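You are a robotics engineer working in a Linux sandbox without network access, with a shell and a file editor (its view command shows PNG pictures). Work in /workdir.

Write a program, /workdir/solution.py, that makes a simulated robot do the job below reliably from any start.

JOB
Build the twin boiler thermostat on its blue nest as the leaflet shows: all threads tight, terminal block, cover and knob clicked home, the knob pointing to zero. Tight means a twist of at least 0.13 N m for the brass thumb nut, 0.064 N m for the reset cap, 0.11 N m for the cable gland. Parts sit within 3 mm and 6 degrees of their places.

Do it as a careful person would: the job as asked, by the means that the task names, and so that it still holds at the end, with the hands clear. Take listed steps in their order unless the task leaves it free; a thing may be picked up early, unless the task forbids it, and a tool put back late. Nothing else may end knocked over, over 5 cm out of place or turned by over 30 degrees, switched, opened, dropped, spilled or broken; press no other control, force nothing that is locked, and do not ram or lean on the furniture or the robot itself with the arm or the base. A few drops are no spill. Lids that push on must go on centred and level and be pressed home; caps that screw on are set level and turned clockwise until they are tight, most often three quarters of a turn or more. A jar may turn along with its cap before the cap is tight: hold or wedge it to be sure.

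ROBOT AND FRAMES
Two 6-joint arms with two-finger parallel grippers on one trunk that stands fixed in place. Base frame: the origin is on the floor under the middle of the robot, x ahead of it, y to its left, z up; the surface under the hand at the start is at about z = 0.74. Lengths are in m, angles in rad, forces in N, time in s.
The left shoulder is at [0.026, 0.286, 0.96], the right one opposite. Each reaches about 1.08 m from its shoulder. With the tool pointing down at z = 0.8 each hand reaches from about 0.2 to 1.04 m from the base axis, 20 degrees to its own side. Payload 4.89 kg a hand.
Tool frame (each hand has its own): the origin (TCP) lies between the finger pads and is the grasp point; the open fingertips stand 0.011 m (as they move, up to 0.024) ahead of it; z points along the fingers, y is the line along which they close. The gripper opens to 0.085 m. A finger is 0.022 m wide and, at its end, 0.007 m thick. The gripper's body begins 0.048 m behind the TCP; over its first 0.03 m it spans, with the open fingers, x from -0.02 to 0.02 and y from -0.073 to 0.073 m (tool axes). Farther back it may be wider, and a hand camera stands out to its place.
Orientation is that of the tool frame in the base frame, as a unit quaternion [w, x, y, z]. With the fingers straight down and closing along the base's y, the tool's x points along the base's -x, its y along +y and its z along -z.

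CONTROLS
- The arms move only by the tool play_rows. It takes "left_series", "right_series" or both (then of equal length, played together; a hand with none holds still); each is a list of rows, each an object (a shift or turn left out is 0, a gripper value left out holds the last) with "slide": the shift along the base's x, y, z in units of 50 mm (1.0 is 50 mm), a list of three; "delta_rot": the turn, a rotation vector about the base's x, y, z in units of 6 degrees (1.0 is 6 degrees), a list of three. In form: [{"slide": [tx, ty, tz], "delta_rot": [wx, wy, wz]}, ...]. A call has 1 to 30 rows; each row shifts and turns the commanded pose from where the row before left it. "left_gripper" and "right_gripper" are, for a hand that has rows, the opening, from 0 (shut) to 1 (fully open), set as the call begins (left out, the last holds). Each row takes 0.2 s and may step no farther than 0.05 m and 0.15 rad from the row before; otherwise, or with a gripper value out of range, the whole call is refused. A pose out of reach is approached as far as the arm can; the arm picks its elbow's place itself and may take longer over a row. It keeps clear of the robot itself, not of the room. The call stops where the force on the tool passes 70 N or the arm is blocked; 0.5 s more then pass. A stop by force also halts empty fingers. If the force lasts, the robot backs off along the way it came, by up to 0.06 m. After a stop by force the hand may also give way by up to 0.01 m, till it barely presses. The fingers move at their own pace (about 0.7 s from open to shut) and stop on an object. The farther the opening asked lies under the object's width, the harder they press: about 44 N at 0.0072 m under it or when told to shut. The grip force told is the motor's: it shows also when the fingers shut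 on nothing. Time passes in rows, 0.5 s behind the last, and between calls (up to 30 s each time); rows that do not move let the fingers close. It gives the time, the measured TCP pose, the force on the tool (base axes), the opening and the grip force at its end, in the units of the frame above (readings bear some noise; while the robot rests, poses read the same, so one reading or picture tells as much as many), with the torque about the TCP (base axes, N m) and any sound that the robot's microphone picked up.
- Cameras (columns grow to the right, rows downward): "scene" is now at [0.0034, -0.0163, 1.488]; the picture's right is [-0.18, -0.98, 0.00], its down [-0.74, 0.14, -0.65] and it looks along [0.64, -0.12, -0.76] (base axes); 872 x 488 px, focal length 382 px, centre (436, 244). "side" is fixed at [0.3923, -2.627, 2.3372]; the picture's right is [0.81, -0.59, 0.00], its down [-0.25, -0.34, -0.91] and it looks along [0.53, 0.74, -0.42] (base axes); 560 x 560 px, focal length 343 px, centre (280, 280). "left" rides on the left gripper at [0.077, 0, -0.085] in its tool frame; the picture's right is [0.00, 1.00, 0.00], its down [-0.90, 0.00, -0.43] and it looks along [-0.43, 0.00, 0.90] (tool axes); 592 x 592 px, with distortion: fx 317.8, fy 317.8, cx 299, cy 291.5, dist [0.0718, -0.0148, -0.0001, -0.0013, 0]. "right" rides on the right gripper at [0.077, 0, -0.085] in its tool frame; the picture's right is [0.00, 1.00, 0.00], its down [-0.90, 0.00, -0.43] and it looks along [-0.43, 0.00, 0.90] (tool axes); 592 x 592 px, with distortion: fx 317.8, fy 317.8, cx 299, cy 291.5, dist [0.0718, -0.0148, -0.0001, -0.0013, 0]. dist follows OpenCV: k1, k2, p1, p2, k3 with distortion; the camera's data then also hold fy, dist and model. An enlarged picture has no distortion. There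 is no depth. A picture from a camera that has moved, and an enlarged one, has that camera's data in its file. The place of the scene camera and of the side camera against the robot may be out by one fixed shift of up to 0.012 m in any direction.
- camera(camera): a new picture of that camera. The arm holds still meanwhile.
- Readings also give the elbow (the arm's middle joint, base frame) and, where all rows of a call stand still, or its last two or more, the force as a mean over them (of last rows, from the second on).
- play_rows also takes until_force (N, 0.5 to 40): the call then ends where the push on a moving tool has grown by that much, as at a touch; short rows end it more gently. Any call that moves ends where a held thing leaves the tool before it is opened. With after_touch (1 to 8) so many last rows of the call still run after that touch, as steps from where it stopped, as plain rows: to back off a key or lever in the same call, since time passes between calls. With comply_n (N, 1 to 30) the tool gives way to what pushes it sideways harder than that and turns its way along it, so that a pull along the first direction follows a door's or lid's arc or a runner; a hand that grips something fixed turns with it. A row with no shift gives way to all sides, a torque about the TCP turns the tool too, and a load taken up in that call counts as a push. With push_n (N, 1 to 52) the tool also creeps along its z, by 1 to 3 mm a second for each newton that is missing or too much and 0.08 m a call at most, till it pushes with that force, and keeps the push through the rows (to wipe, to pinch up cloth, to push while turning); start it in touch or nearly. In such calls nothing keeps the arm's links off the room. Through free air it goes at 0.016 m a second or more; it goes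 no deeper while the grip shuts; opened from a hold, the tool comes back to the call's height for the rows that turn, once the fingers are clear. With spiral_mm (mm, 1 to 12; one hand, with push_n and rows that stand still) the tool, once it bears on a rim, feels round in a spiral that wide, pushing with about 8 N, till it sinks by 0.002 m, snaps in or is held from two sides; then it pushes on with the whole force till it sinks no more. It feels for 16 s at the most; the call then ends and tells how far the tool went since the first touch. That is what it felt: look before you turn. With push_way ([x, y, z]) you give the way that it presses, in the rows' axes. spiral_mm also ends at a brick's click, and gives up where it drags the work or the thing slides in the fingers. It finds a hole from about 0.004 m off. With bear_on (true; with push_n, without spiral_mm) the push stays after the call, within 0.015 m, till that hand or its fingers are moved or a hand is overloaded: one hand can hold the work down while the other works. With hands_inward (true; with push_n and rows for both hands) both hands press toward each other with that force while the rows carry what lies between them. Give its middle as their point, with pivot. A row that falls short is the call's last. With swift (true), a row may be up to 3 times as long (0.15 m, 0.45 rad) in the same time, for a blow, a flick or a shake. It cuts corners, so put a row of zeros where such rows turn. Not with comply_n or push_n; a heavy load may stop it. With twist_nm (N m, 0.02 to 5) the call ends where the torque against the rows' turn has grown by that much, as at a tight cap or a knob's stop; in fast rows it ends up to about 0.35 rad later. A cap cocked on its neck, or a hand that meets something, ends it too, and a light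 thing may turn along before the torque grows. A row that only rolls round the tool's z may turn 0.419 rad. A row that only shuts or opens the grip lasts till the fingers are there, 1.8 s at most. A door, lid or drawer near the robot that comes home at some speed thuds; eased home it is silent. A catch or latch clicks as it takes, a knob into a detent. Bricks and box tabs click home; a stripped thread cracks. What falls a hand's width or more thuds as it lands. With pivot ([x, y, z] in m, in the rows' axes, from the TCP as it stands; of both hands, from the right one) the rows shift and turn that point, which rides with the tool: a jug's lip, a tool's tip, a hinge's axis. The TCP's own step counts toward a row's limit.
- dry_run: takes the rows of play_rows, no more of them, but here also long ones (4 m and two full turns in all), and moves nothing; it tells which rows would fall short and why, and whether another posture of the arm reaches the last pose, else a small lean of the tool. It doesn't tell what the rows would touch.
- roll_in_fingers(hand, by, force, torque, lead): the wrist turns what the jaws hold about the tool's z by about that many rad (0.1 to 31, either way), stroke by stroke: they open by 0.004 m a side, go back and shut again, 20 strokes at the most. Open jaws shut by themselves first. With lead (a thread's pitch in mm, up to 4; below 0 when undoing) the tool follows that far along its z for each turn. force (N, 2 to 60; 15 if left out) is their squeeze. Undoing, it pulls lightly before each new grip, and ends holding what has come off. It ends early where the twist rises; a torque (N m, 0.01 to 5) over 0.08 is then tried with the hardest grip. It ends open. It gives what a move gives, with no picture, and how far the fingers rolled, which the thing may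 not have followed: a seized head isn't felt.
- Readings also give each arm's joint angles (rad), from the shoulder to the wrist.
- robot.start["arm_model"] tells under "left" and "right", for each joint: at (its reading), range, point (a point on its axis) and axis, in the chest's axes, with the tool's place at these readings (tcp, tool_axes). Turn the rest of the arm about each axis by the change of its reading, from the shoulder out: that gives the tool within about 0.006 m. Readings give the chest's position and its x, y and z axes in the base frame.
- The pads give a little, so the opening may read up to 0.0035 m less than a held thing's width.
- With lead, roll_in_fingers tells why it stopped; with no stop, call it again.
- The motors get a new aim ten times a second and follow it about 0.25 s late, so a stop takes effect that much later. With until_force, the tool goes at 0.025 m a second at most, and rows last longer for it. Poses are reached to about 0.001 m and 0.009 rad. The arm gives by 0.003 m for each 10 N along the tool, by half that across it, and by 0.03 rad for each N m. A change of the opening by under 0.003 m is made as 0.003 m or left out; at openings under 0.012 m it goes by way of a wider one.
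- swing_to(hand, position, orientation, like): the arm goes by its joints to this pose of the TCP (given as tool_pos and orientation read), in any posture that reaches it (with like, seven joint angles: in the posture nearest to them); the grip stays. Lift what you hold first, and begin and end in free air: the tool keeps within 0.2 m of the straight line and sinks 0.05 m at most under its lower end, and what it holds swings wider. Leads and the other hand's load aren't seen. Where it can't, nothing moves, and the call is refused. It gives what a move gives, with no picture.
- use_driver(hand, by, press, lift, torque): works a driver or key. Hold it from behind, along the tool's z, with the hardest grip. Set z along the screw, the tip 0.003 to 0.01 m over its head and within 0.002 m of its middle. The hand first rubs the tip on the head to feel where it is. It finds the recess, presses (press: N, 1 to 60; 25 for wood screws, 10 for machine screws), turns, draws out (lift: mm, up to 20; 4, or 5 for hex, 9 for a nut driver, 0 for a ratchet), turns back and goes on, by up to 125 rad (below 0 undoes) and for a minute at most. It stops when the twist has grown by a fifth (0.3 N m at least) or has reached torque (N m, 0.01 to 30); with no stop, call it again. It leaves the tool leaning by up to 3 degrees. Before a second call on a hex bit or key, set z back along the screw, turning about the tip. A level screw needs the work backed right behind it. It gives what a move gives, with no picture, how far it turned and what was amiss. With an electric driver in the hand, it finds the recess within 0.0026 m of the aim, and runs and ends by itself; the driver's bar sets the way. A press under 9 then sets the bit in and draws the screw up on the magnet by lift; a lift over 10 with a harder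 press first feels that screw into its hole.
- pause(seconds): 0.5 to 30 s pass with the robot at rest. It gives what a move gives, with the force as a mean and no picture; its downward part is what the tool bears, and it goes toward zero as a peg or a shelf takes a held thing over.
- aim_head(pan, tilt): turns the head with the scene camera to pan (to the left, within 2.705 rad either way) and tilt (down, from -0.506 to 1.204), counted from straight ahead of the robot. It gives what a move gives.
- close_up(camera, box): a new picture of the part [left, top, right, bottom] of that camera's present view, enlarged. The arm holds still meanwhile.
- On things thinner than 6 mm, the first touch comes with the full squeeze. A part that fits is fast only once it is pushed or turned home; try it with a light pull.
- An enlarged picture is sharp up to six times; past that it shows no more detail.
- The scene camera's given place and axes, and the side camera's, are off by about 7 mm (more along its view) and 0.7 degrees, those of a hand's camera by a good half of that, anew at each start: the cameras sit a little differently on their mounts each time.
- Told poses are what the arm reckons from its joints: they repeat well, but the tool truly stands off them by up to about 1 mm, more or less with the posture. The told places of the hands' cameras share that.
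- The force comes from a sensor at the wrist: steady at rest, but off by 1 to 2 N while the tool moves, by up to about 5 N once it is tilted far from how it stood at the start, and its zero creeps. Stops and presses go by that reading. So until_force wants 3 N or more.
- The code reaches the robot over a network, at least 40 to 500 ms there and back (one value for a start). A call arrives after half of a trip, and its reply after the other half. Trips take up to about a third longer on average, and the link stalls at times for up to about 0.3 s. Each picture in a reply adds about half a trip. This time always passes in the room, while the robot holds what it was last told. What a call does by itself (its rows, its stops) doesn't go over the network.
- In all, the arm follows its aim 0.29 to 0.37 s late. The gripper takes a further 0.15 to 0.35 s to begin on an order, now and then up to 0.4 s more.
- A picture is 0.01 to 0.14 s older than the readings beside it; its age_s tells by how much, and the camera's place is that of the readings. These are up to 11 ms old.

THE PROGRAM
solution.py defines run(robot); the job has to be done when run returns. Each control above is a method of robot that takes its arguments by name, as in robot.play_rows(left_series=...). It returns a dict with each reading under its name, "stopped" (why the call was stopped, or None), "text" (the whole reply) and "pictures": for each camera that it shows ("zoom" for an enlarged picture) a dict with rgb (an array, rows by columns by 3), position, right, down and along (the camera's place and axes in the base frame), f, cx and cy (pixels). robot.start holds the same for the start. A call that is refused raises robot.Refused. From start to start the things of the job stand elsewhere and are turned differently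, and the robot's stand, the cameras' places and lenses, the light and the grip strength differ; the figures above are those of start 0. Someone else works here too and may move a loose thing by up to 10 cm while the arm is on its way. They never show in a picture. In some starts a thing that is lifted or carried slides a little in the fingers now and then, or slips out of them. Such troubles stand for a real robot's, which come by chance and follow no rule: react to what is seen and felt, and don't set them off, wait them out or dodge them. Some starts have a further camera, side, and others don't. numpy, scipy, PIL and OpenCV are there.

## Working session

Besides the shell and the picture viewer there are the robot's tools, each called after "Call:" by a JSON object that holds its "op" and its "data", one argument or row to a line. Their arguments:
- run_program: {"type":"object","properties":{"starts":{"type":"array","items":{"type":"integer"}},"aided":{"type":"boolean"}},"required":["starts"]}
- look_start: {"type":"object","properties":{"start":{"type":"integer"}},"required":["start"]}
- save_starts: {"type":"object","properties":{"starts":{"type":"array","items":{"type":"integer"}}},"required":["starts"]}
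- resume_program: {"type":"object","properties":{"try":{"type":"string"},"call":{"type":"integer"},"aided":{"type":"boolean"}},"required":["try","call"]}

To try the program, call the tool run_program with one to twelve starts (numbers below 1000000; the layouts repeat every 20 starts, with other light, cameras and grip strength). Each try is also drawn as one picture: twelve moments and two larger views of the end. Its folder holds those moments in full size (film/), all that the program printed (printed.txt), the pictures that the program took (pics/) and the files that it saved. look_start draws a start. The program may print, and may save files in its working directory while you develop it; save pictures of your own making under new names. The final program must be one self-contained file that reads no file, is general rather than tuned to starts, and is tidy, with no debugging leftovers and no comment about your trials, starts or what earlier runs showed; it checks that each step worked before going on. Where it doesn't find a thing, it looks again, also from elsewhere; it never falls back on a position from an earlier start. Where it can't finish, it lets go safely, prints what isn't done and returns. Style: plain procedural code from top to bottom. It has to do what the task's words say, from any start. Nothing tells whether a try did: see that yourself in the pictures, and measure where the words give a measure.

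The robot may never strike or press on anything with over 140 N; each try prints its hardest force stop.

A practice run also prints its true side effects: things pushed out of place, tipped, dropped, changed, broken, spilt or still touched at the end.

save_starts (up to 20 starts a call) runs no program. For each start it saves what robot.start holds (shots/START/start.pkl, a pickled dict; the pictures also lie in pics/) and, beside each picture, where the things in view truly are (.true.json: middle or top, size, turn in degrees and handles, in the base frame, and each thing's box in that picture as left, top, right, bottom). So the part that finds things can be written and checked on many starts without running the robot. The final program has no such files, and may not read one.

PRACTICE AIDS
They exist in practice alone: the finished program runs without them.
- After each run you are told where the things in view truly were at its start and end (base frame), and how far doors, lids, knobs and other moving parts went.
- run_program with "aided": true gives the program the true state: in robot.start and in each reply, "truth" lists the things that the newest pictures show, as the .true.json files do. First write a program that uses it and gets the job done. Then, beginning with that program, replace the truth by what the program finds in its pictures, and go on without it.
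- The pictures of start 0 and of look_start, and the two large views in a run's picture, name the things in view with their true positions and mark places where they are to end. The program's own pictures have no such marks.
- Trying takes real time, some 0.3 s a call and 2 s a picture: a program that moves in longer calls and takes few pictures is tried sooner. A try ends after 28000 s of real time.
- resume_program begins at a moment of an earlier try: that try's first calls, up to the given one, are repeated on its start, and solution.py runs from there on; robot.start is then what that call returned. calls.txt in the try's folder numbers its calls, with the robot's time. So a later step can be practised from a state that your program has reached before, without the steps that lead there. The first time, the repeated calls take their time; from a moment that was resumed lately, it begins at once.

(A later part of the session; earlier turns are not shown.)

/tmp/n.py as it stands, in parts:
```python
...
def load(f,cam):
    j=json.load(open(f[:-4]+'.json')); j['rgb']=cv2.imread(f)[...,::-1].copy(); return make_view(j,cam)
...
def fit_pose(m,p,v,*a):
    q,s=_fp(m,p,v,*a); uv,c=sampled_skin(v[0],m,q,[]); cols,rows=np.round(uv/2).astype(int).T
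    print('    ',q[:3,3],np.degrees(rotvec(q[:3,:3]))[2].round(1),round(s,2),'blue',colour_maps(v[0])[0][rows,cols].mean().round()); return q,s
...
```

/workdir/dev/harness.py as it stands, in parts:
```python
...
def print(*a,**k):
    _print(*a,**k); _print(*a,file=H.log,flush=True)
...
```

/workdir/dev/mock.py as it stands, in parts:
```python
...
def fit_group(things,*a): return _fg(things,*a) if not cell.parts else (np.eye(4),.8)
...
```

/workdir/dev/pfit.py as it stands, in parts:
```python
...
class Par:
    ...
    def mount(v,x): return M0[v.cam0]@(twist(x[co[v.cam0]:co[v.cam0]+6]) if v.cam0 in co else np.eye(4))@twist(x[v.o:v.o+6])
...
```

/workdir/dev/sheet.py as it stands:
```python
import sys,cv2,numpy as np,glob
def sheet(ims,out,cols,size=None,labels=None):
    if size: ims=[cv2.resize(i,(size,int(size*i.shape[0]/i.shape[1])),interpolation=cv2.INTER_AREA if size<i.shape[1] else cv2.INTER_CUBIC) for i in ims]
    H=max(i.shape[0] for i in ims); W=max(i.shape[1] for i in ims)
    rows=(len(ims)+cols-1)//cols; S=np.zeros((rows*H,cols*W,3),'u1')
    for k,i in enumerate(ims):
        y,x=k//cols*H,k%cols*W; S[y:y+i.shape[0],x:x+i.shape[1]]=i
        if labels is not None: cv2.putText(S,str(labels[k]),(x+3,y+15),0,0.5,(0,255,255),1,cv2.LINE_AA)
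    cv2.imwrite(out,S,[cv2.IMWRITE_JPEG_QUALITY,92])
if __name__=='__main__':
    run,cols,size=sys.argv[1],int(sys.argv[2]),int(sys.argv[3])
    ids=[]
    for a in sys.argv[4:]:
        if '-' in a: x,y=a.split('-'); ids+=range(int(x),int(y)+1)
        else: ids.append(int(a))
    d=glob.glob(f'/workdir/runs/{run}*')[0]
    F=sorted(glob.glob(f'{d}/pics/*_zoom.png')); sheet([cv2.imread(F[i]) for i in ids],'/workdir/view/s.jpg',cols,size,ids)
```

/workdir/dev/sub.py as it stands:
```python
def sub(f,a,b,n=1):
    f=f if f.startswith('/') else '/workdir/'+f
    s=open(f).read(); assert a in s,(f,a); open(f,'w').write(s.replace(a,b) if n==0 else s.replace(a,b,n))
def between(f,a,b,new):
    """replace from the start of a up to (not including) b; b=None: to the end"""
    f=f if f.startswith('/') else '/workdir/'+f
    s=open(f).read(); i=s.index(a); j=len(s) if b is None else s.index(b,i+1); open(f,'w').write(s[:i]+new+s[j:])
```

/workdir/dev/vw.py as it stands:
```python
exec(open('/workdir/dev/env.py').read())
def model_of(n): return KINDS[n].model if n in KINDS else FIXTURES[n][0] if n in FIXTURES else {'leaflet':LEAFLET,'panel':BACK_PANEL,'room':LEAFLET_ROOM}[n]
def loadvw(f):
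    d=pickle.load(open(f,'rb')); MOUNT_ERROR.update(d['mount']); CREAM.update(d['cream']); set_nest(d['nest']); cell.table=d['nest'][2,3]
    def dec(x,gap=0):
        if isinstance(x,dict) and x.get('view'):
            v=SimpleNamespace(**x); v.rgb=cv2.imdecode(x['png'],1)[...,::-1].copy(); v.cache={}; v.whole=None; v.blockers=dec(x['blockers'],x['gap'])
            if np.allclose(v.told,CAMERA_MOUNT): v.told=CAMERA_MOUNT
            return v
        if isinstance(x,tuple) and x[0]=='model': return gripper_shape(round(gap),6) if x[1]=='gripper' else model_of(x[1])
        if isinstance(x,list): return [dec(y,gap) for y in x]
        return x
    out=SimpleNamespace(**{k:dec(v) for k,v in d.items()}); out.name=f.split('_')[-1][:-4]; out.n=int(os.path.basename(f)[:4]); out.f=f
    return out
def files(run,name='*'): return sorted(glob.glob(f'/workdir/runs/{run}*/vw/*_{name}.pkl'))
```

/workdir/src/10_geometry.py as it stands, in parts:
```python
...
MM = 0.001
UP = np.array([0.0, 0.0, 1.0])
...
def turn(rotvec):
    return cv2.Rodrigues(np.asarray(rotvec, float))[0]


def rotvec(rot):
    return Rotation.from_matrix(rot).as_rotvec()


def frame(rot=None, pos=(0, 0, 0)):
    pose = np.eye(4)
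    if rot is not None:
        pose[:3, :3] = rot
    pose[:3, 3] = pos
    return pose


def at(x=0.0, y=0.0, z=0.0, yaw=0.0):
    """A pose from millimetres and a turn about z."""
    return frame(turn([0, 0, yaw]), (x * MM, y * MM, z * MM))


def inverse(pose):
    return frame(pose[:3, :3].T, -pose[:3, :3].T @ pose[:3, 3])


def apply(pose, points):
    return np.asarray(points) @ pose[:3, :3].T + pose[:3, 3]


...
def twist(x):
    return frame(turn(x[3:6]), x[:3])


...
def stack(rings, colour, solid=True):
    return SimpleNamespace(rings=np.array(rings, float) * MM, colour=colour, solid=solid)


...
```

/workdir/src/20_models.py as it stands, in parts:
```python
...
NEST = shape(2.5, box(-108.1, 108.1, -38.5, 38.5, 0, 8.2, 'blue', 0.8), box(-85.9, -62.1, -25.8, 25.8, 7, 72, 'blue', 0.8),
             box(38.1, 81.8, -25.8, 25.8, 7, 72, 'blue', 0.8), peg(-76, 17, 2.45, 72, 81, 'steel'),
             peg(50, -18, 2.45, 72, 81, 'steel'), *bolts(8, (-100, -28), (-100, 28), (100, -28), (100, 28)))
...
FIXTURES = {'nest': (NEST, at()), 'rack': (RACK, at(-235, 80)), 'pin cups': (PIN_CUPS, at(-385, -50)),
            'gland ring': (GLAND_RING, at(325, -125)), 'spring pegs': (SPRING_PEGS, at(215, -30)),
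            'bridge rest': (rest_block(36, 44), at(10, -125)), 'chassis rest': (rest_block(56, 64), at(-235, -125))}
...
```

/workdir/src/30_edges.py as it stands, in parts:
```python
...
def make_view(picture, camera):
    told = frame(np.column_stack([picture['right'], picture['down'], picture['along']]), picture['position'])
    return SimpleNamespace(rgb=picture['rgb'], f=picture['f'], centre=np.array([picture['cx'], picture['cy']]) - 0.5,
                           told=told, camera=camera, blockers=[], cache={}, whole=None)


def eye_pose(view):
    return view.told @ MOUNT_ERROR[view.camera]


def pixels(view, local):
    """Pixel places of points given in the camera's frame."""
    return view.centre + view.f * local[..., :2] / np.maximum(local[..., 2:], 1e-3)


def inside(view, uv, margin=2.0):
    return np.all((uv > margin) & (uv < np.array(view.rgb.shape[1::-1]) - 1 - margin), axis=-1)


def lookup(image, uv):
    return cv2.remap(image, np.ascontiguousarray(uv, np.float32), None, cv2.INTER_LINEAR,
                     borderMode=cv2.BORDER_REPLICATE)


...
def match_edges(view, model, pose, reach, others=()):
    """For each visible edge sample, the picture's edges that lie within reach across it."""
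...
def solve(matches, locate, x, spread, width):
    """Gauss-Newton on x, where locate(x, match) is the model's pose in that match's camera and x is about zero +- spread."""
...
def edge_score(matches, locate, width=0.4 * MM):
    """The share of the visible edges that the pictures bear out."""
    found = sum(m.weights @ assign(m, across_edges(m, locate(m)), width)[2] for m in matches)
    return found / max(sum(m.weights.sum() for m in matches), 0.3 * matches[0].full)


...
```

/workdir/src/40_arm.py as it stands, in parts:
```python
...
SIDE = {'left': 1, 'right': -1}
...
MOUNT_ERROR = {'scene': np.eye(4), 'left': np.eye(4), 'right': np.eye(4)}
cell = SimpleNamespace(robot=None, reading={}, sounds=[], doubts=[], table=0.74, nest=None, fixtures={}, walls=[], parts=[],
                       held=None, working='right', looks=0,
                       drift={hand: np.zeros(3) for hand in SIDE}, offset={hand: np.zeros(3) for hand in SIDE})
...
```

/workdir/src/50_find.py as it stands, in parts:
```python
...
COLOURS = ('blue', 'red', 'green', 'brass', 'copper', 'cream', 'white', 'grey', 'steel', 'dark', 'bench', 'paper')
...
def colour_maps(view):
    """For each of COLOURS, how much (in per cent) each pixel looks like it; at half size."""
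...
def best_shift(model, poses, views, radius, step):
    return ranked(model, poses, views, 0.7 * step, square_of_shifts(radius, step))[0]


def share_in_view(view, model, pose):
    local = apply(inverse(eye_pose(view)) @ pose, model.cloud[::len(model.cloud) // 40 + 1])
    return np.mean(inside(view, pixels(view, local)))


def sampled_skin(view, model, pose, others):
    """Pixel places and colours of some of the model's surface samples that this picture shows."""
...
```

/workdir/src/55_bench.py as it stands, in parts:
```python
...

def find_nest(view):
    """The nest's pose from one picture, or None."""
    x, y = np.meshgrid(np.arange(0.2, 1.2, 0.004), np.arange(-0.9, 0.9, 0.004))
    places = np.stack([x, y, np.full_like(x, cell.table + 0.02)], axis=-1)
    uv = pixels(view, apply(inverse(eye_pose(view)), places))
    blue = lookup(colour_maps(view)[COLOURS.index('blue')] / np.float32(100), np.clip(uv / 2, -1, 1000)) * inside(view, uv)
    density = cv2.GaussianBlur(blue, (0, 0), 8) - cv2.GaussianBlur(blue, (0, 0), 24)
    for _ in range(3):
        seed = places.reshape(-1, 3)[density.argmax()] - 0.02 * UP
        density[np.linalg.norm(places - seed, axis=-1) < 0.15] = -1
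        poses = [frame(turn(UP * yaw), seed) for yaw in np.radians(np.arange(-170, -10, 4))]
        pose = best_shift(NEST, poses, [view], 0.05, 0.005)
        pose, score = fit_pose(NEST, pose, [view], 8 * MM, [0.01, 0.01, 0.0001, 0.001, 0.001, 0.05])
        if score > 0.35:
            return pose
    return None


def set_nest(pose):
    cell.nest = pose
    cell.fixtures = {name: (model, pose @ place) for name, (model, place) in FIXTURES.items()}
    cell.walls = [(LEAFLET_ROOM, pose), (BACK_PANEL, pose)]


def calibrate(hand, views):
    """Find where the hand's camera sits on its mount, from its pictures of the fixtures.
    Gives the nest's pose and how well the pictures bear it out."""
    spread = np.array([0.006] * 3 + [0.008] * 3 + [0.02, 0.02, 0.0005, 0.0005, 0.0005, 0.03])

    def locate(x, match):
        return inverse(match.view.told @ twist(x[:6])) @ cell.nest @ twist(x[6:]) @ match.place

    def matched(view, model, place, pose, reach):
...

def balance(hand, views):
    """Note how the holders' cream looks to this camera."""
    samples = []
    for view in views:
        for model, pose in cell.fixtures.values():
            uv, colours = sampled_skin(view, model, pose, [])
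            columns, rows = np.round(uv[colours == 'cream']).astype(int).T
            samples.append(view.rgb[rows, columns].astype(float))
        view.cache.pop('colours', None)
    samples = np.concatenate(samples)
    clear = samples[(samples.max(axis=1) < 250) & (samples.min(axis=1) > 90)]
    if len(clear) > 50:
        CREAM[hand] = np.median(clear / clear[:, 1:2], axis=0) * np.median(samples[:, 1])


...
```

```bash
cd /workdir; ls runs | tail -12; cat runs/014_start42/printed.txt | head -20; ls runs/014_start42/pics | head -40; grep -h calibrate runs/014_*/printed.txt; cat /tmp/r.py
```

```text
013_start35
013_start37
013_start38
013_start39
014_start40
014_start41
014_start42
014_start43
014_start50
014_start52
014_start54
014_start55
calibrate left 10 0.08 [-25.74  -9.73  -3.63] [ 0.6  -0.01 -0.48]
calibrate right 17 0.08 [-0.27 -0.06 -2.23] [0.64 0.12 0.05]
calibrate left 18 0.05 [  0.45  -7.1  -12.25] [ 0.39  0.44 -0.19]
calibrate right 28 0.07 [ 0.25  3.28 -1.04] [ 0.98  0.18 -0.52]
calibrate left 31 0.07 [ -4.11  -2.3  -13.74] [-0.07 -0.73 -1.33]
calibrate right 38 0.09 [ 1.72  0.37 -5.41] [ 0.54 -0.21  0.03]
[130 t238 r242] surveyed False missing [] rss 252 nest [ 0.94 -0.15  0.74] -84.6
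The nest was not found.
Not done: chassis, sensor, sensor, deck, deck, pin, pin, blade, blade, spring, spring, terminal, bridge, nut, nut, cover, gland, cap, bezel, knob
[131 t248 r249] end rss 252
000_left.json
000_left.png
000_right.json
000_right.png
000_scene.json
000_scene.png
000_side.json
000_side.png
003_zoom.json
003_zoom.png
005_zoom.json
005_zoom.png
009_zoom.json
009_zoom.png
013_zoom.json
013_zoom.png
014_zoom.json
014_zoom.png
017_zoom.json
017_zoom.png
018_zoom.json
018_zoom.png
020_zoom.json
020_zoom.png
024_zoom.json
024_zoom.png
025_zoom.json
025_zoom.png
028_zoom.json
028_zoom.png
030_zoom.json
030_zoom.png
031_zoom.json
031_zoom.png
035_zoom.json
035_zoom.png
036_zoom.json
036_zoom.png
039_zoom.json
039_zoom.png
calibrate left 13 0.42 [-1.96 -1.48  0.08] [-0.1  -0.46  0.53]
calibrate right 15 0.60 [0.16 0.23 3.26] [-0.35 -0.18  0.03]
calibrate left 13 0.60 [ 0.7  -0.68 -1.23] [-0.12  0.55 -0.16]
calibrate right 15 0.63 [ 3.17  3.03 -7.56] [-0.05  0.13 -0.04]
calibrate left 10 0.08 [-25.74  -9.73  -3.63] [ 0.6  -0.01 -0.48]
calibrate right 17 0.08 [-0.27 -0.06 -2.23] [0.64 0.12 0.05]
calibrate left 18 0.05 [  0.45  -7.1  -12.25] [ 0.39  0.44 -0.19]
calibrate right 28 0.07 [ 0.25  3.28 -1.04] [ 0.98  0.18 -0.52]
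calibrate left 31 0.07 [ -4.11  -2.3  -13.74] [-0.07 -0.73 -1.33]
calibrate right 38 0.09 [ 1.72  0.37 -5.41] [ 0.54 -0.21  0.03]
calibrate left 13 0.50 [-5.13  0.49  8.69] [-0.3   0.31  0.07]
calibrate right 15 0.59 [ 3.65 -0.91 -4.88] [-0.26  0.14 -0.09]
calibrate left 13 0.60 [3.85 0.77 5.23] [ 0.   -0.24  0.03]
calibrate right 15 0.61 [ 0.75 -5.17 -3.35] [-0.04  0.03  0.36]
calibrate left 8 0.54 [-0.05  4.33 -3.93] [-0.46  0.09 -0.17]
calibrate right 15 0.55 [4.23 0.84 1.49] [-0.08 -0.09 -0.23]
calibrate left 13 0.56 [-2.95  0.57  8.87] [-0.55  0.37  0.24]
calibrate right 15 0.59 [ 2.62 -2.18 -0.35] [-0.19  0.42 -0.43]
calibrate left 13 0.53 [ 3.14  1.04 -2.92] [-0.47  0.05  0.09]
calibrate right 15 0.57 [0.33 2.17 9.8 ] [ 0.12 -0.08 -0.14]
import pickle,numpy as np,collections
R=pickle.load(open('/tmp/a.pkl','rb'))+pickle.load(open('/tmp/b.pkl','rb'))
K=[k for k in 'mtc' if k in R[0]]
for r in R:
    if max(r[k][0] for k in K)>1.2 or min(r[k][2] for k in K)<.35: print(r['s'])
for kind in sorted({r['kind'] for r in R}):
    Q=[r for r in R if r['kind']==kind and min(r[k][0] for k in K)<1]
    print(kind,len(Q),*[f"| {k} null {np.percentile([r[k][0] for r in Q],[50,90,100]).round(1)} fake {np.percentile([r[k+'f'] for r in Q if k+'f' in r],[50,90,100]).round(1)} s{min(r[k][2] for r in Q):.2f}" for k in K])
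```

```bash
cd /workdir; export OMP_NUM_THREADS=1 OPENBLAS_NUM_THREADS=1; cat > /tmp/a.py <<'E'
exec(open('/workdir/dev/env.py').read())
ims=[cv2.imread(f'/workdir/runs/014_start42/pics/{n}_zoom.png') for n in ('003','013','017','036')]+[cv2.imread(f) for f in sorted(glob.glob('/workdir/runs/014_start40/pics/*zoom.png'))[1:3]]
ims=[cv2.resize(i,(500,500),interpolation=cv2.INTER_AREA) for i in ims]
cv2.imwrite('/workdir/view/s.jpg',np.vstack([np.hstack(ims[:3]),np.hstack(ims[3:])]))
E
python3 /tmp/a.py; cat runs/014_start42/pics/003_zoom.json | head -30; head -30 runs/014_start42/calls.txt
```

```text
{"position": [0.4358, -0.0552, 1.1207], "right": [0.0037, -1.0, -0.0008], "down": [-0.9551, -0.0033, -0.2963], "along": [0.2963, 0.0018, -0.9552], "f": 484.2, "cx": 299.4, "cy": 426.0, "age_s": 0.086}1 6.0 s play_rows
2 6.2 s close_up
3 8.8 s play_rows
4 8.9 s close_up
5 16.1 s play_rows
6 18.4 s play_rows
7 18.5 s close_up
8 23.8 s play_rows
9 27.6 s play_rows
10 27.8 s close_up
11 28.0 s close_up
12 30.5 s play_rows
13 30.7 s close_up
14 30.9 s close_up
15 34.2 s play_rows
16 34.4 s close_up
17 41.6 s play_rows
18 45.0 s play_rows
19 45.1 s close_up
20 45.4 s close_up
21 48.2 s play_rows
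22 48.4 s close_up
23 51.4 s play_rows
24 51.6 s close_up
25 51.8 s close_up
26 56.8 s play_rows
27 61.2 s play_rows
28 61.4 s close_up
29 61.7 s close_up
30 64.1 s play_rows
```

View /workdir/view/s.jpg

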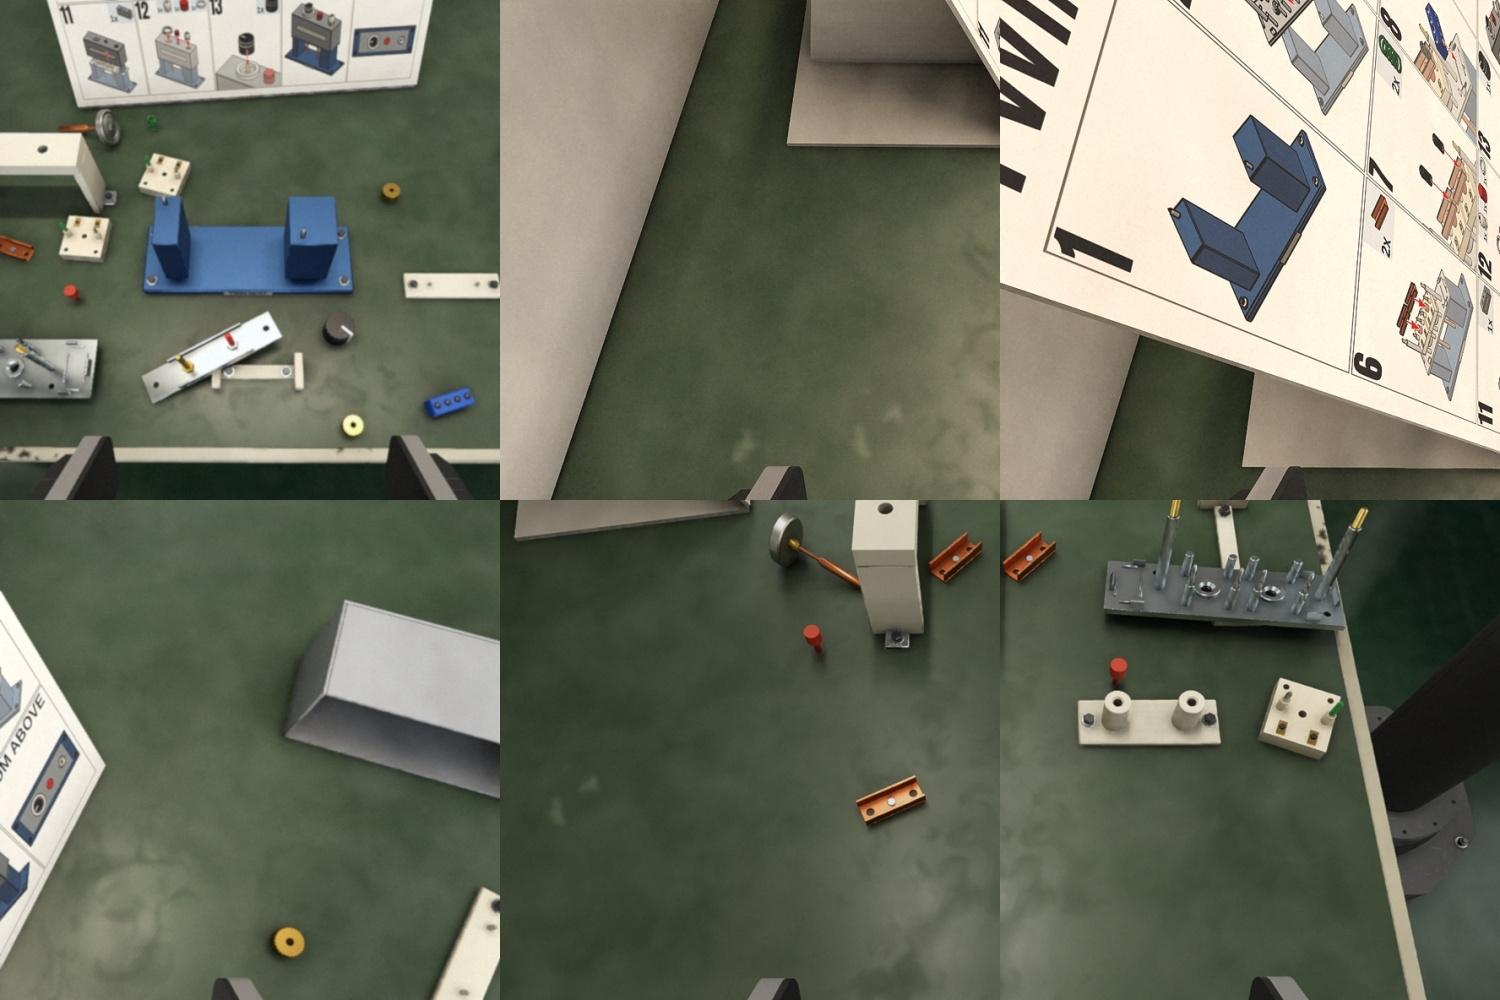

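```bash
cd /workdir; export OMP_NUM_THREADS=1 OPENBLAS_NUM_THREADS=1; cat > /tmp/a.py <<'E'
exec(open('/workdir/dev/env.py').read())
def pic(f,cam):
    d=json.load(open(f[:-4]+'.json')); d['rgb']=cv2.imread(f)[...,::-1].copy(); return make_view(d,cam)
def find(view):
    x, y = np.meshgrid(np.arange(0.2, 1.2, 0.004), np.arange(-0.9, 0.9, 0.004))
    places = np.stack([x, y, np.full_like(x, cell.table + 0.02)], axis=-1)
    uv = pixels(view, apply(inverse(eye_pose(view)), places))
    bl=colour_maps(view)[COLOURS.index('blue')] / np.float32(100)
    blue = lookup(bl, np.clip(uv / 2, -1, 1000)) * inside(view, uv)
    density = cv2.GaussianBlur(blue, (0, 0), 8) - cv2.GaussianBlur(blue, (0, 0), 24); out=''
    for _ in range(3):
        seed = places.reshape(-1, 3)[density.argmax()] - 0.02 * UP
        density[np.linalg.norm(places - seed, axis=-1) < 0.15] = -1
        poses = [frame(turn(UP * yaw), seed) for yaw in np.radians(np.arange(-170, -10, 4))]
        pose = best_shift(NEST, poses, [view], 0.05, 0.005)
        pose, score = fit_pose(NEST, pose, [view], 8 * MM, [0.01, 0.01, 0.0001, 0.001, 0.001, 0.05])
        p2,s2=fit_pose(NEST, pose, [view], 3 * MM, [0.01]*3+[.02]*3)
        uv,c=sampled_skin(view,NEST,p2,[]); b=lookup(bl,uv[None]/2).mean() if len(uv) else 0
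        out+=f' | {score:.2f} {s2:.2f} b{b:.2f} {pose[0,3]:.2f} {pose[1,3]:.2f}'
    return out
for r in sorted(glob.glob('/workdir/runs/01[34]*')):
    z=sorted(glob.glob(r+'/pics/*zoom.png'))
    if z: print(r[-2:],'S',find(pic(r+'/pics/000_scene.png','scene')),'\n   H',find(pic(z[0],'right')))
for L in range(20): print(L,find(pic(f'/workdir/shots/{L}/pics/000_scene.png','scene')))
E
python3 /tmp/a.py
```

```text
40 S  | 0.51 0.52 b0.95 0.67 -0.10 | 0.20 0.20 b0.64 0.67 -0.06 | 0.11 0.11 b0.91 0.39 -0.95 
   H  | 0.51 0.66 b0.97 0.67 -0.10 | 0.12 0.15 b0.63 0.67 -0.05 | 0.37 0.40 b0.08 0.98 -0.23
41 S  | 0.44 0.50 b0.86 0.65 -0.05 | 0.24 0.24 b0.61 0.65 -0.00 | 0.19 0.19 b0.04 0.46 -0.28 
   H  | 0.48 0.62 b0.90 0.62 -0.04 | 0.11 0.13 b0.63 0.62 0.00 | 0.34 0.35 b0.04 0.89 -0.21
42 S  | 0.13 0.13 b0.92 0.89 -0.92 | 0.52 0.53 b0.93 0.68 -0.05 | 0.27 0.27 b0.64 0.67 -0.01 
   H  | 0.23 0.61 b0.98 0.66 -0.05 | 0.16 0.16 b0.68 0.66 -0.00 | 0.18 0.18 b0.10 0.94 -0.15
43 S  | 0.10 0.14 b0.85 0.37 -0.91 | 0.57 0.60 b0.89 0.62 -0.03 | 0.16 0.16 b0.58 0.62 -0.09 
   H  | 0.50 0.66 b0.92 0.62 -0.05 | 0.11 0.13 b0.57 0.62 -0.10 | 0.18 0.20 b0.04 0.90 -0.04
50 S  | 0.53 0.57 b0.93 0.67 -0.05 | 0.09 0.10 b0.94 0.45 -0.94 | 0.24 0.25 b0.64 0.67 0.00 
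   H  | 0.42 0.64 b0.96 0.66 -0.05 | 0.13 0.19 b0.60 0.66 0.02 | 0.28 0.30 b0.03 0.94 -0.03
52 S  | 0.47 0.49 b0.93 0.61 -0.48 | 0.14 0.14 b0.93 0.24 -0.62 | 0.09 0.10 b0.96 0.25 -0.73 
   H  | 0.60 0.66 b0.96 0.62 -0.47 | 0.25 0.25 b0.71 0.65 -0.44 | 0.39 0.40 b0.07 0.75 -0.76
54 S  | 0.54 0.56 b0.97 0.73 -0.05 | 0.25 0.26 b0.66 0.73 -0.00 | 0.19 0.20 b0.05 0.66 -0.28 
   H  | 0.65 0.67 b0.98 0.72 -0.05 | 0.22 0.22 b0.72 0.72 0.00 | 0.27 0.28 b0.13 0.99 -0.11
55 S  | 0.51 0.52 b0.96 0.79 0.10 | 0.10 0.10 b0.97 0.91 -0.86 | 0.16 0.16 b0.90 0.64 -0.86 
   H  | 0.38 0.70 b0.97 0.78 0.10 | 0.18 0.22 b0.72 0.77 0.15 | 0.31 0.31 b0.09 1.07 -0.01
0  | 0.17 0.18 b0.91 1.21 0.63 | 0.12 0.13 b0.84 0.87 -0.92 | 0.55 0.56 b0.92 0.68 -0.10
1  | 0.55 0.55 b0.87 0.61 -0.05 | 0.09 0.10 b0.76 1.24 0.50 | 0.22 0.22 b0.60 0.61 -0.01
2  | 0.17 0.17 b0.98 1.21 0.70 | 0.52 0.53 b0.93 0.66 -0.05 | 0.26 0.26 b0.64 0.66 -0.01
3  | 0.54 0.55 b0.87 0.62 -0.06 | 0.21 0.21 b0.63 0.62 -0.10 | 0.17 0.18 b0.06 0.64 -0.30
4  | 0.13 0.13 b0.97 0.60 0.93 | 0.53 0.56 b0.96 0.73 -0.05 | 0.25 0.26 b0.65 0.73 -0.00
5  | 0.54 0.55 b0.96 0.63 0.05 | 0.09 0.10 b0.96 0.50 -0.94 | 0.24 0.24 b0.63 0.64 0.11
6  | 0.59 0.61 b0.86 0.64 0.05 | 0.24 0.25 b0.63 0.64 0.10 | 0.17 0.17 b0.23 0.20 0.36
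7  | 0.60 0.61 b0.94 0.63 -0.05 | 0.25 0.26 b0.65 0.63 -0.00 | 0.15 0.15 b0.47 0.69 0.01
8  | 0.56 0.57 b0.88 0.62 0.06 | 0.15 0.15 b0.85 0.37 -0.88 | 0.18 0.20 b0.49 0.61 0.13
9  | 0.10 0.10 b0.94 0.66 -0.93 | 0.45 0.47 b0.86 0.72 -0.10 | 0.20 0.21 b0.57 0.72 -0.05
10  | 0.50 0.51 b0.91 0.68 -0.04 | 0.12 0.12 b0.95 0.76 -0.86 | 0.10 0.11 b0.83 0.44 -0.84
11  | 0.51 0.52 b0.76 0.72 -0.05 | 0.23 0.25 b0.55 0.73 -0.01 | 0.31 0.32 b0.00 0.55 -0.28
12  | 0.52 0.53 b0.94 0.63 -0.47 | 0.16 0.17 b0.78 0.63 -0.85 | 0.13 0.15 b0.79 0.74 -0.85
13  | 0.46 0.48 b0.91 0.62 0.01 | 0.10 0.10 b0.97 0.93 -0.87 | 0.09 0.09 b0.96 0.73 -0.89
14  | 0.47 0.49 b0.97 0.75 -0.05 | 0.12 0.14 b0.89 0.86 -0.86 | 0.18 0.17 b0.91 0.73 -0.90
15  | 0.13 0.12 b0.82 0.46 -0.90 | 0.50 0.52 b0.92 0.78 0.11 | 0.12 0.12 b0.93 0.58 -0.90
16  | 0.51 0.55 b0.94 0.78 -0.10 | 0.18 0.18 b0.88 1.23 -0.68 | 0.19 0.19 b0.55 0.78 -0.03
17  | 0.12 0.12 b0.94 0.82 0.91 | 0.54 0.54 b0.93 0.73 -0.08 | 0.30 0.32 b0.62 0.72 -0.03
18  | 0.52 0.54 b0.89 0.71 0.02 | 0.22 0.23 b0.51 0.71 0.08 | 0.18 0.19 b0.42 0.77 -0.08
19  | 0.13 0.13 b0.81 0.69 -0.95 | 0.55 0.55 b0.82 0.72 -0.02 | 0.11 0.11 b0.94 0.85 -0.91
```

```bash
cd /workdir; export OMP_NUM_THREADS=1 OPENBLAS_NUM_THREADS=1; cat > /tmp/a.py <<'E'
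exec(open('/workdir/dev/vw.py').read())
np.set_printoptions(precision=1)
for run in sys.argv[1:]:
  d=loadvw(files(run,'stock')[0]); print(run,d.offset['left']*1000)
  for i,v in enumerate(d.views):
    if v.camera!='left': continue
    th=[(m,p) for m,p in cell.fixtures.values() if share_in_view(v,m,p)>.5]
    if not th: continue
    piv=frame(pos=np.mean([p[:3,3] for m,p in th],axis=0))
    m0,s0=fit_group(th,piv,[v],.7*MM,[1e-6]*6); m,s=fit_group(th,piv,[v],2.5*MM,[.003,.003,.003,.01,.01,.01])
    print(i,v.camera,[n for n,(mm,p) in cell.fixtures.items() if any(p is q for _,q in th)],f'{s0:.2f} {s:.2f}',(apply(m,piv[:3,3])-piv[:3,3])*1000,np.degrees(rotvec(m[:3,:3])))
E
python3 /tmp/a.py 014_start40 014_start43 014_start41
```

```text
014_start40 [-0.1  0.8 -0.6]
1 left ['pin cups', 'chassis rest'] 0.44 0.52 [0.7 0.1 1. ] [-0.2 -0.2  0.1]
2 left ['rack'] 0.39 0.69 [0.4 0.8 0.5] [-0.2 -0.1  0. ]
3 left ['nest', 'bridge rest', 'chassis rest'] 0.45 0.53 [0.2 1.  1.2] [-0.2 -0.   0.1]
4 left ['nest'] 0.61 0.70 [ 0.1  0.2 -0.1] [-0.4  0.1 -0. ]
5 left ['pin cups'] 0.35 0.72 [ 0.8 -0.3 -2.3] [ 0.1  0.1 -0.2]
6 left ['rack', 'chassis rest'] 0.31 0.60 [ 0.4 -0.5 -2.8] [-0.1  0.3 -0.1]
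7 left ['nest'] 0.34 0.67 [ 1.7  0.1 -2.3] [ 0.1  0.3 -0.1]
8 left ['pin cups', 'chassis rest'] 0.27 0.50 [-0.1  1.9 -0.4] [-0.1  0.3 -0.1]
9 left ['rack'] 0.22 0.65 [ 0.8  1.7 -1.6] [-0.2  0.2  0.1]
10 left ['pin cups', 'chassis rest'] 0.47 0.57 [ 0.2  1.2 -0.9] [0.  0.4 0. ]
11 left ['nest', 'rack'] 0.51 0.72 [ 0.6  1.9 -2.7] [0.3 0.3 0.1]
12 left ['nest', 'bridge rest'] 0.29 0.77 [ 1.1  1.9 -1.6] [-0.1  0.6  0.1]
014_start43 [-1.2 -0.4 -0.2]
1 left ['pin cups', 'chassis rest'] 0.36 0.38 [-0.1 -0.3 -0.8] [ 0.4 -0.2  0.2]
2 left ['rack'] 0.58 0.67 [ 0.3  0.  -0.1] [-0.2 -0.1  0. ]
3 left ['nest', 'bridge rest', 'chassis rest'] 0.36 0.38 [0.1 0.4 0.6] [0.1 0.1 0.1]
4 left ['nest', 'bridge rest'] 0.61 0.62 [-0.1  0.3  0.4] [ 0.   0.1 -0. ]
5 left ['pin cups'] 0.66 0.67 [ 0.3  0.1 -0.6] [ 0.1 -0.2 -0.1]
6 left ['rack', 'pin cups', 'chassis rest'] 0.44 0.47 [ 0.1  0.2 -0.4] [-0.1 -0.1 -0.1]
7 left ['nest'] 0.57 0.63 [ 0.7 -0.  -0.6] [ 0.  -0.1  0.1]
8 left ['pin cups', 'chassis rest'] 0.46 0.46 [-0.2  0.1  0.2] [-0.   0.  -0.2]
9 left ['rack'] 0.66 0.67 [ 0.3 -0.  -0.4] [-0.1 -0.1 -0. ]
10 left ['bridge rest', 'chassis rest'] 0.26 0.29 [-1.1  0.  -1.8] [-0.2  0.1  0.3]
11 left ['rack'] 0.63 0.65 [ 0.1  0.4 -0.7] [ 0.  -0.1 -0. ]
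12 left ['nest', 'bridge rest'] 0.64 0.65 [-0.1 -0.1 -0.1] [-0.  0.  0.]
014_start41 [-0.5 -0.7 -0.7]
1 left ['pin cups', 'chassis rest'] 0.56 0.60 [ 0.  -0.6 -0.2] [ 0. -0. -0.]
2 left ['rack'] 0.65 0.68 [ 0.2 -0.4 -0.7] [-0.1  0.  -0. ]
3 left ['nest', 'bridge rest', 'chassis rest'] 0.50 0.55 [-0.1 -0.1  0.1] [ 0.   0.3 -0. ]
4 left ['nest', 'bridge rest'] 0.60 0.63 [ 0.  -0.1  0. ] [ 0.   0.2 -0. ]
5 left ['pin cups'] 0.67 0.69 [ 0.4  0.4 -0.6] [ 0.1 -0.1 -0.1]
6 left ['rack', 'chassis rest'] 0.56 0.71 [ 0.1  0.2 -0.7] [-0.1 -0.1 -0.1]
7 left ['nest'] 0.54 0.62 [ 0.8 -0.1 -0.6] [ 0.  -0.   0.1]
8 left ['pin cups', 'chassis rest'] 0.60 0.64 [ 0.4 -0.2  0.7] [0.1 0.1 0. ]
9 left ['rack'] 0.49 0.62 [ 0.4 -0.2 -0.2] [-0.  -0.1 -0.1]
10 left ['bridge rest', 'chassis rest'] 0.64 0.65 [ 0.1 -0.1  0.3] [ 0.   0.2 -0.1]
11 left ['rack'] 0.56 0.61 [ 0.1  0.1 -0.1] [ 0.1  0.1 -0. ]
12 left ['nest', 'bridge rest'] 0.65 0.67 [-0.1 -0.   0.1] [ 0.2  0.  -0.1]
```

```bash
cd /workdir; export OMP_NUM_THREADS=1 OPENBLAS_NUM_THREADS=1; cat dev/sub.py; python3 - <<'E'
exec(open('/workdir/dev/sub.py').read())
between('src/55_bench.py','def find_nest(view):','def set_nest(pose):','''def find_nest(view):
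    """The nest's pose from one picture, or None."""
    x, y = np.meshgrid(np.arange(0.2, 1.2, 0.004), np.arange(-0.9, 0.9, 0.004))
    places, blue = np.stack([x, y, np.full_like(x, cell.table + 0.02)], axis=-1), colour_maps(view)[COLOURS.index('blue')] / np.float32(100)
    uv, fits = pixels(view, apply(inverse(eye_pose(view)), places)), [(0.28, None)]
    density = lookup(blue, np.clip(uv / 2, -1, 1000)) * inside(view, uv)
    density = cv2.GaussianBlur(density, (0, 0), 8) - cv2.GaussianBlur(density, (0, 0), 24)
    for _ in range(4):
        seed = places.reshape(-1, 3)[density.argmax()] - 0.02 * UP
        density[np.linalg.norm(places - seed, axis=-1) < 0.15] = -1
        poses = [frame(turn(UP * yaw), seed) for yaw in np.radians(np.arange(-170, -10, 4))]
        pose, _ = fit_pose(NEST, best_shift(NEST, poses, [view], 0.05, 0.005), [view], 8 * MM, [0.01, 0.01, 0.0001, 0.001, 0.001, 0.05])
        free, score = fit_pose(NEST, pose, [view], 3 * MM, [0.01] * 3 + [0.02] * 3)
        uv = sampled_skin(view, NEST, free, [])[0]
        fits.append((score * lookup(blue, uv[None] / 2).mean() if len(uv) else 0, pose))
    return max(fits, key=lambda fit: fit[0])[1]


''')
between('src/55_bench.py','def calibrate(hand, views):','def balance(hand, views):','''def fixture_edges(view, nest, reach, loosely):
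    """The edges that a picture shows of the fixtures; loosely: after fitting them to this picture alone."""
    shown = [(model, place) for model, place in FIXTURES.values() if share_in_view(view, model, nest @ place) > 0.3]
    if loosely and shown:
        things = [(model, nest @ place) for model, place in shown]
        pivot = frame(pos=np.mean([pose[:3, 3] for _, pose in things], axis=0))
        motion, score = fit_group(things, pivot, [view], reach, [0.01] * 3 + [0.02] * 3)
        nest, reach, shown = motion @ nest, 0.7 * MM, shown * int(score > 0.35)
    matches = [(match_edges(view, model, nest @ place, reach), place) for model, place in shown]
    return [SimpleNamespace(**vars(match), place=place) for match, place in matches if match]


def calibrate(hand, views):
    """Find where the hand's camera sits on its mount, from its pictures of the fixtures.
    Gives the nest's pose and how well the pictures bear it out."""
    spread = np.array([0.006] * 3 + [0.008] * 3 + [0.02, 0.02, 0.0005, 0.0005, 0.0005, 0.03])

    def locate(x, match):
        return inverse(match.view.told @ twist(x[:6])) @ cell.nest @ twist(x[6:]) @ match.place

    x, MOUNT_ERROR[hand] = np.zeros(12), np.eye(4)
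    for reach in (None, 6, 3, 1.4, 0.7):
        matches, loosely = [], reach is None or reach > 2
        for view in views:
            if reach:
                matches += fixture_edges(view, cell.nest @ twist(x[6:]), reach * MM, loosely)
            elif share_in_view(view, NEST, cell.nest) > 0.6:
                matches += fixture_edges(view, best_shift(NEST, [cell.nest], [view], 0.03, 0.003), 6 * MM, True)
        if not matches:
            return cell.nest, 0.0
        for width in (20, 8, 3, 1.5) if loosely else (reach / 2.2,):
            x = solve(matches, locate, x, spread, width * MM)
        MOUNT_ERROR[hand] = twist(x[:6])
    return cell.nest @ twist(x[6:]), edge_score(matches, lambda match: locate(x, match))


''')
E
cat > /tmp/a.py <<'E'
exec(open('/workdir/dev/vw.py').read())
np.set_printoptions(precision=1); rng=np.random.default_rng(0)
for run in sys.argv[1:]:
  d=loadvw(files(run,'stock')[0]); N=cell.nest.copy()
  for h in SIDE:
    old=d.mount[h]; s=f"{run} {h:5s} old {old[:3,3]*1000} {np.degrees(rotvec(old[:3,:3]))}"
    for k in range(2):
        set_nest(N@at(*rng.normal(size=2)*8,0,rng.normal()*.02)); t=time.time()
        n,sc=calibrate(h,[v for v in d.views if v.camera==h]); m=MOUNT_ERROR[h]
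        s+=f" | {sc:.2f} {m[:3,3]*1000} {np.degrees(rotvec(m[:3,:3]))} {(n-N)[:3,3]*1000} {time.time()-t:.0f}s"
    print(s)
E
python3 /tmp/a.py 014_start40 014_start43 014_start41 014_start50 & python3 /tmp/a.py 014_start52 014_start54 014_start55; wait
```

```text
def sub(f,a,b,n=1):
    f=f if f.startswith('/') else '/workdir/'+f
    s=open(f).read(); assert a in s,(f,a); open(f,'w').write(s.replace(a,b) if n==0 else s.replace(a,b,n))
def between(f,a,b,new):
    """replace from the start of a up to (not including) b; b=None: to the end"""
    f=f if f.startswith('/') else '/workdir/'+f
    s=open(f).read(); i=s.index(a); j=len(s) if b is None else s.index(b,i+1); open(f,'w').write(s[:i]+new+s[j:])
014_start52 left  old [-0.   4.3 -3.9] [-0.5  0.1 -0.2] | 0.54 [-0.   4.3 -3.8] [-0.5  0.1 -0.2] [ 0.  -0.  -0.1] 2s | 0.54 [-0.   4.3 -3.8] [-0.5  0.1 -0.2] [ 0.  -0.  -0.1] 2s
014_start52 right old [4.2 0.8 1.5] [-0.1 -0.1 -0.2] | 0.55 [4.2 0.9 1.5] [-0.1 -0.1 -0.2] [ 0. -0. -0.] 3s | 0.55 [4.2 0.9 1.5] [-0.1 -0.1 -0.2] [ 0. -0. -0.] 2s
014_start54 left  old [-2.9  0.6  8.9] [-0.5  0.4  0.2] | 0.56 [-2.9  0.5  8.7] [-0.5  0.4  0.2] [0.  0.  0.1] 2s | 0.56 [-2.9  0.5  8.7] [-0.5  0.4  0.2] [0.  0.  0.1] 2s
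014_start54 right old [ 2.6 -2.2 -0.4] [-0.2  0.4 -0.4] | 0.59 [ 2.6 -2.3 -0.7] [-0.2  0.4 -0.4] [ 0.  -0.   0.4] 3s | 0.59 [ 2.6 -2.3 -0.7] [-0.2  0.4 -0.4] [ 0.  -0.   0.4] 3s
014_start55 left  old [ 3.1  1.  -2.9] [-0.5  0.   0.1] | 0.53 [ 3.1  0.9 -3.3] [-0.5  0.1  0.1] [0.  0.  0.4] 2s | 0.53 [ 3.1  0.9 -3.3] [-0.5  0.1  0.1] [0.  0.  0.4] 2s
014_start55 right old [0.3 2.2 9.8] [ 0.1 -0.1 -0.1] | 0.57 [0.4 2.1 9.7] [ 0.1 -0.1 -0.1] [-0.  -0.   0.1] 2s | 0.57 [0.4 2.1 9.7] [ 0.1 -0.1 -0.1] [-0.  -0.   0.1] 2s
014_start40 left  old [-2.  -1.5  0.1] [-0.1 -0.5  0.5] | 0.41 [-2.1 -1.3 -0.8] [-0.1 -0.4  0.5] [ 0.  -0.   0.8] 2s | 0.41 [-2.1 -1.3 -0.8] [-0.1 -0.4  0.5] [ 0.  -0.   0.8] 2s
014_start40 right old [0.2 0.2 3.3] [-0.3 -0.2  0. ] | 0.60 [0.2 0.2 3.5] [-0.4 -0.2  0. ] [ 0.  -0.  -0.3] 2s | 0.60 [0.2 0.3 3.5] [-0.4 -0.2  0. ] [ 0.  -0.  -0.3] 2s
014_start43 left  old [-5.1  0.5  8.7] [-0.3  0.3  0.1] | 0.50 [-5.1  0.4  8.5] [-0.3  0.3  0.1] [0.  0.  0.1] 2s | 0.50 [-5.1  0.4  8.5] [-0.3  0.3  0.1] [0.  0.  0.1] 2s
014_start43 right old [ 3.7 -0.9 -4.9] [-0.3  0.1 -0.1] | 0.59 [ 3.6 -0.9 -4.9] [-0.3  0.1 -0.1] [ 0. -0.  0.] 2s | 0.59 [ 3.6 -0.9 -4.9] [-0.3  0.1 -0.1] [ 0. -0.  0.] 3s
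014_start41 left  old [ 0.7 -0.7 -1.2] [-0.1  0.6 -0.2] | 0.60 [ 0.7 -0.9 -1.8] [-0.1  0.6 -0.2] [0.  0.  0.5] 2s | 0.60 [ 0.7 -0.9 -1.8] [-0.1  0.6 -0.2] [0.  0.  0.5] 2s
014_start41 right old [ 3.2  3.  -7.6] [-0.1  0.1 -0. ] | 0.63 [ 3.2  3.1 -7.5] [-0.1  0.1 -0. ] [ 0.   0.  -0.1] 3s | 0.63 [ 3.2  3.1 -7.5] [-0.1  0.1 -0. ] [ 0.   0.  -0.1] 2s
014_start50 left  old [3.8 0.8 5.2] [ 0.  -0.2  0. ] | 0.60 [3.8 0.6 4.7] [-0.  -0.2  0. ] [0.  0.  0.5] 2s | 0.60 [3.8 0.6 4.7] [-0.  -0.2  0. ] [0.  0.  0.5] 2s
014_start50 right old [ 0.8 -5.2 -3.3] [-0.   0.   0.4] | 0.61 [ 0.7 -5.2 -3.5] [-0.   0.   0.4] [-0.  -0.   0.2] 3s | 0.61 [ 0.7 -5.2 -3.5] [-0.   0.   0.4] [-0.  -0.   0.2] 2s
```

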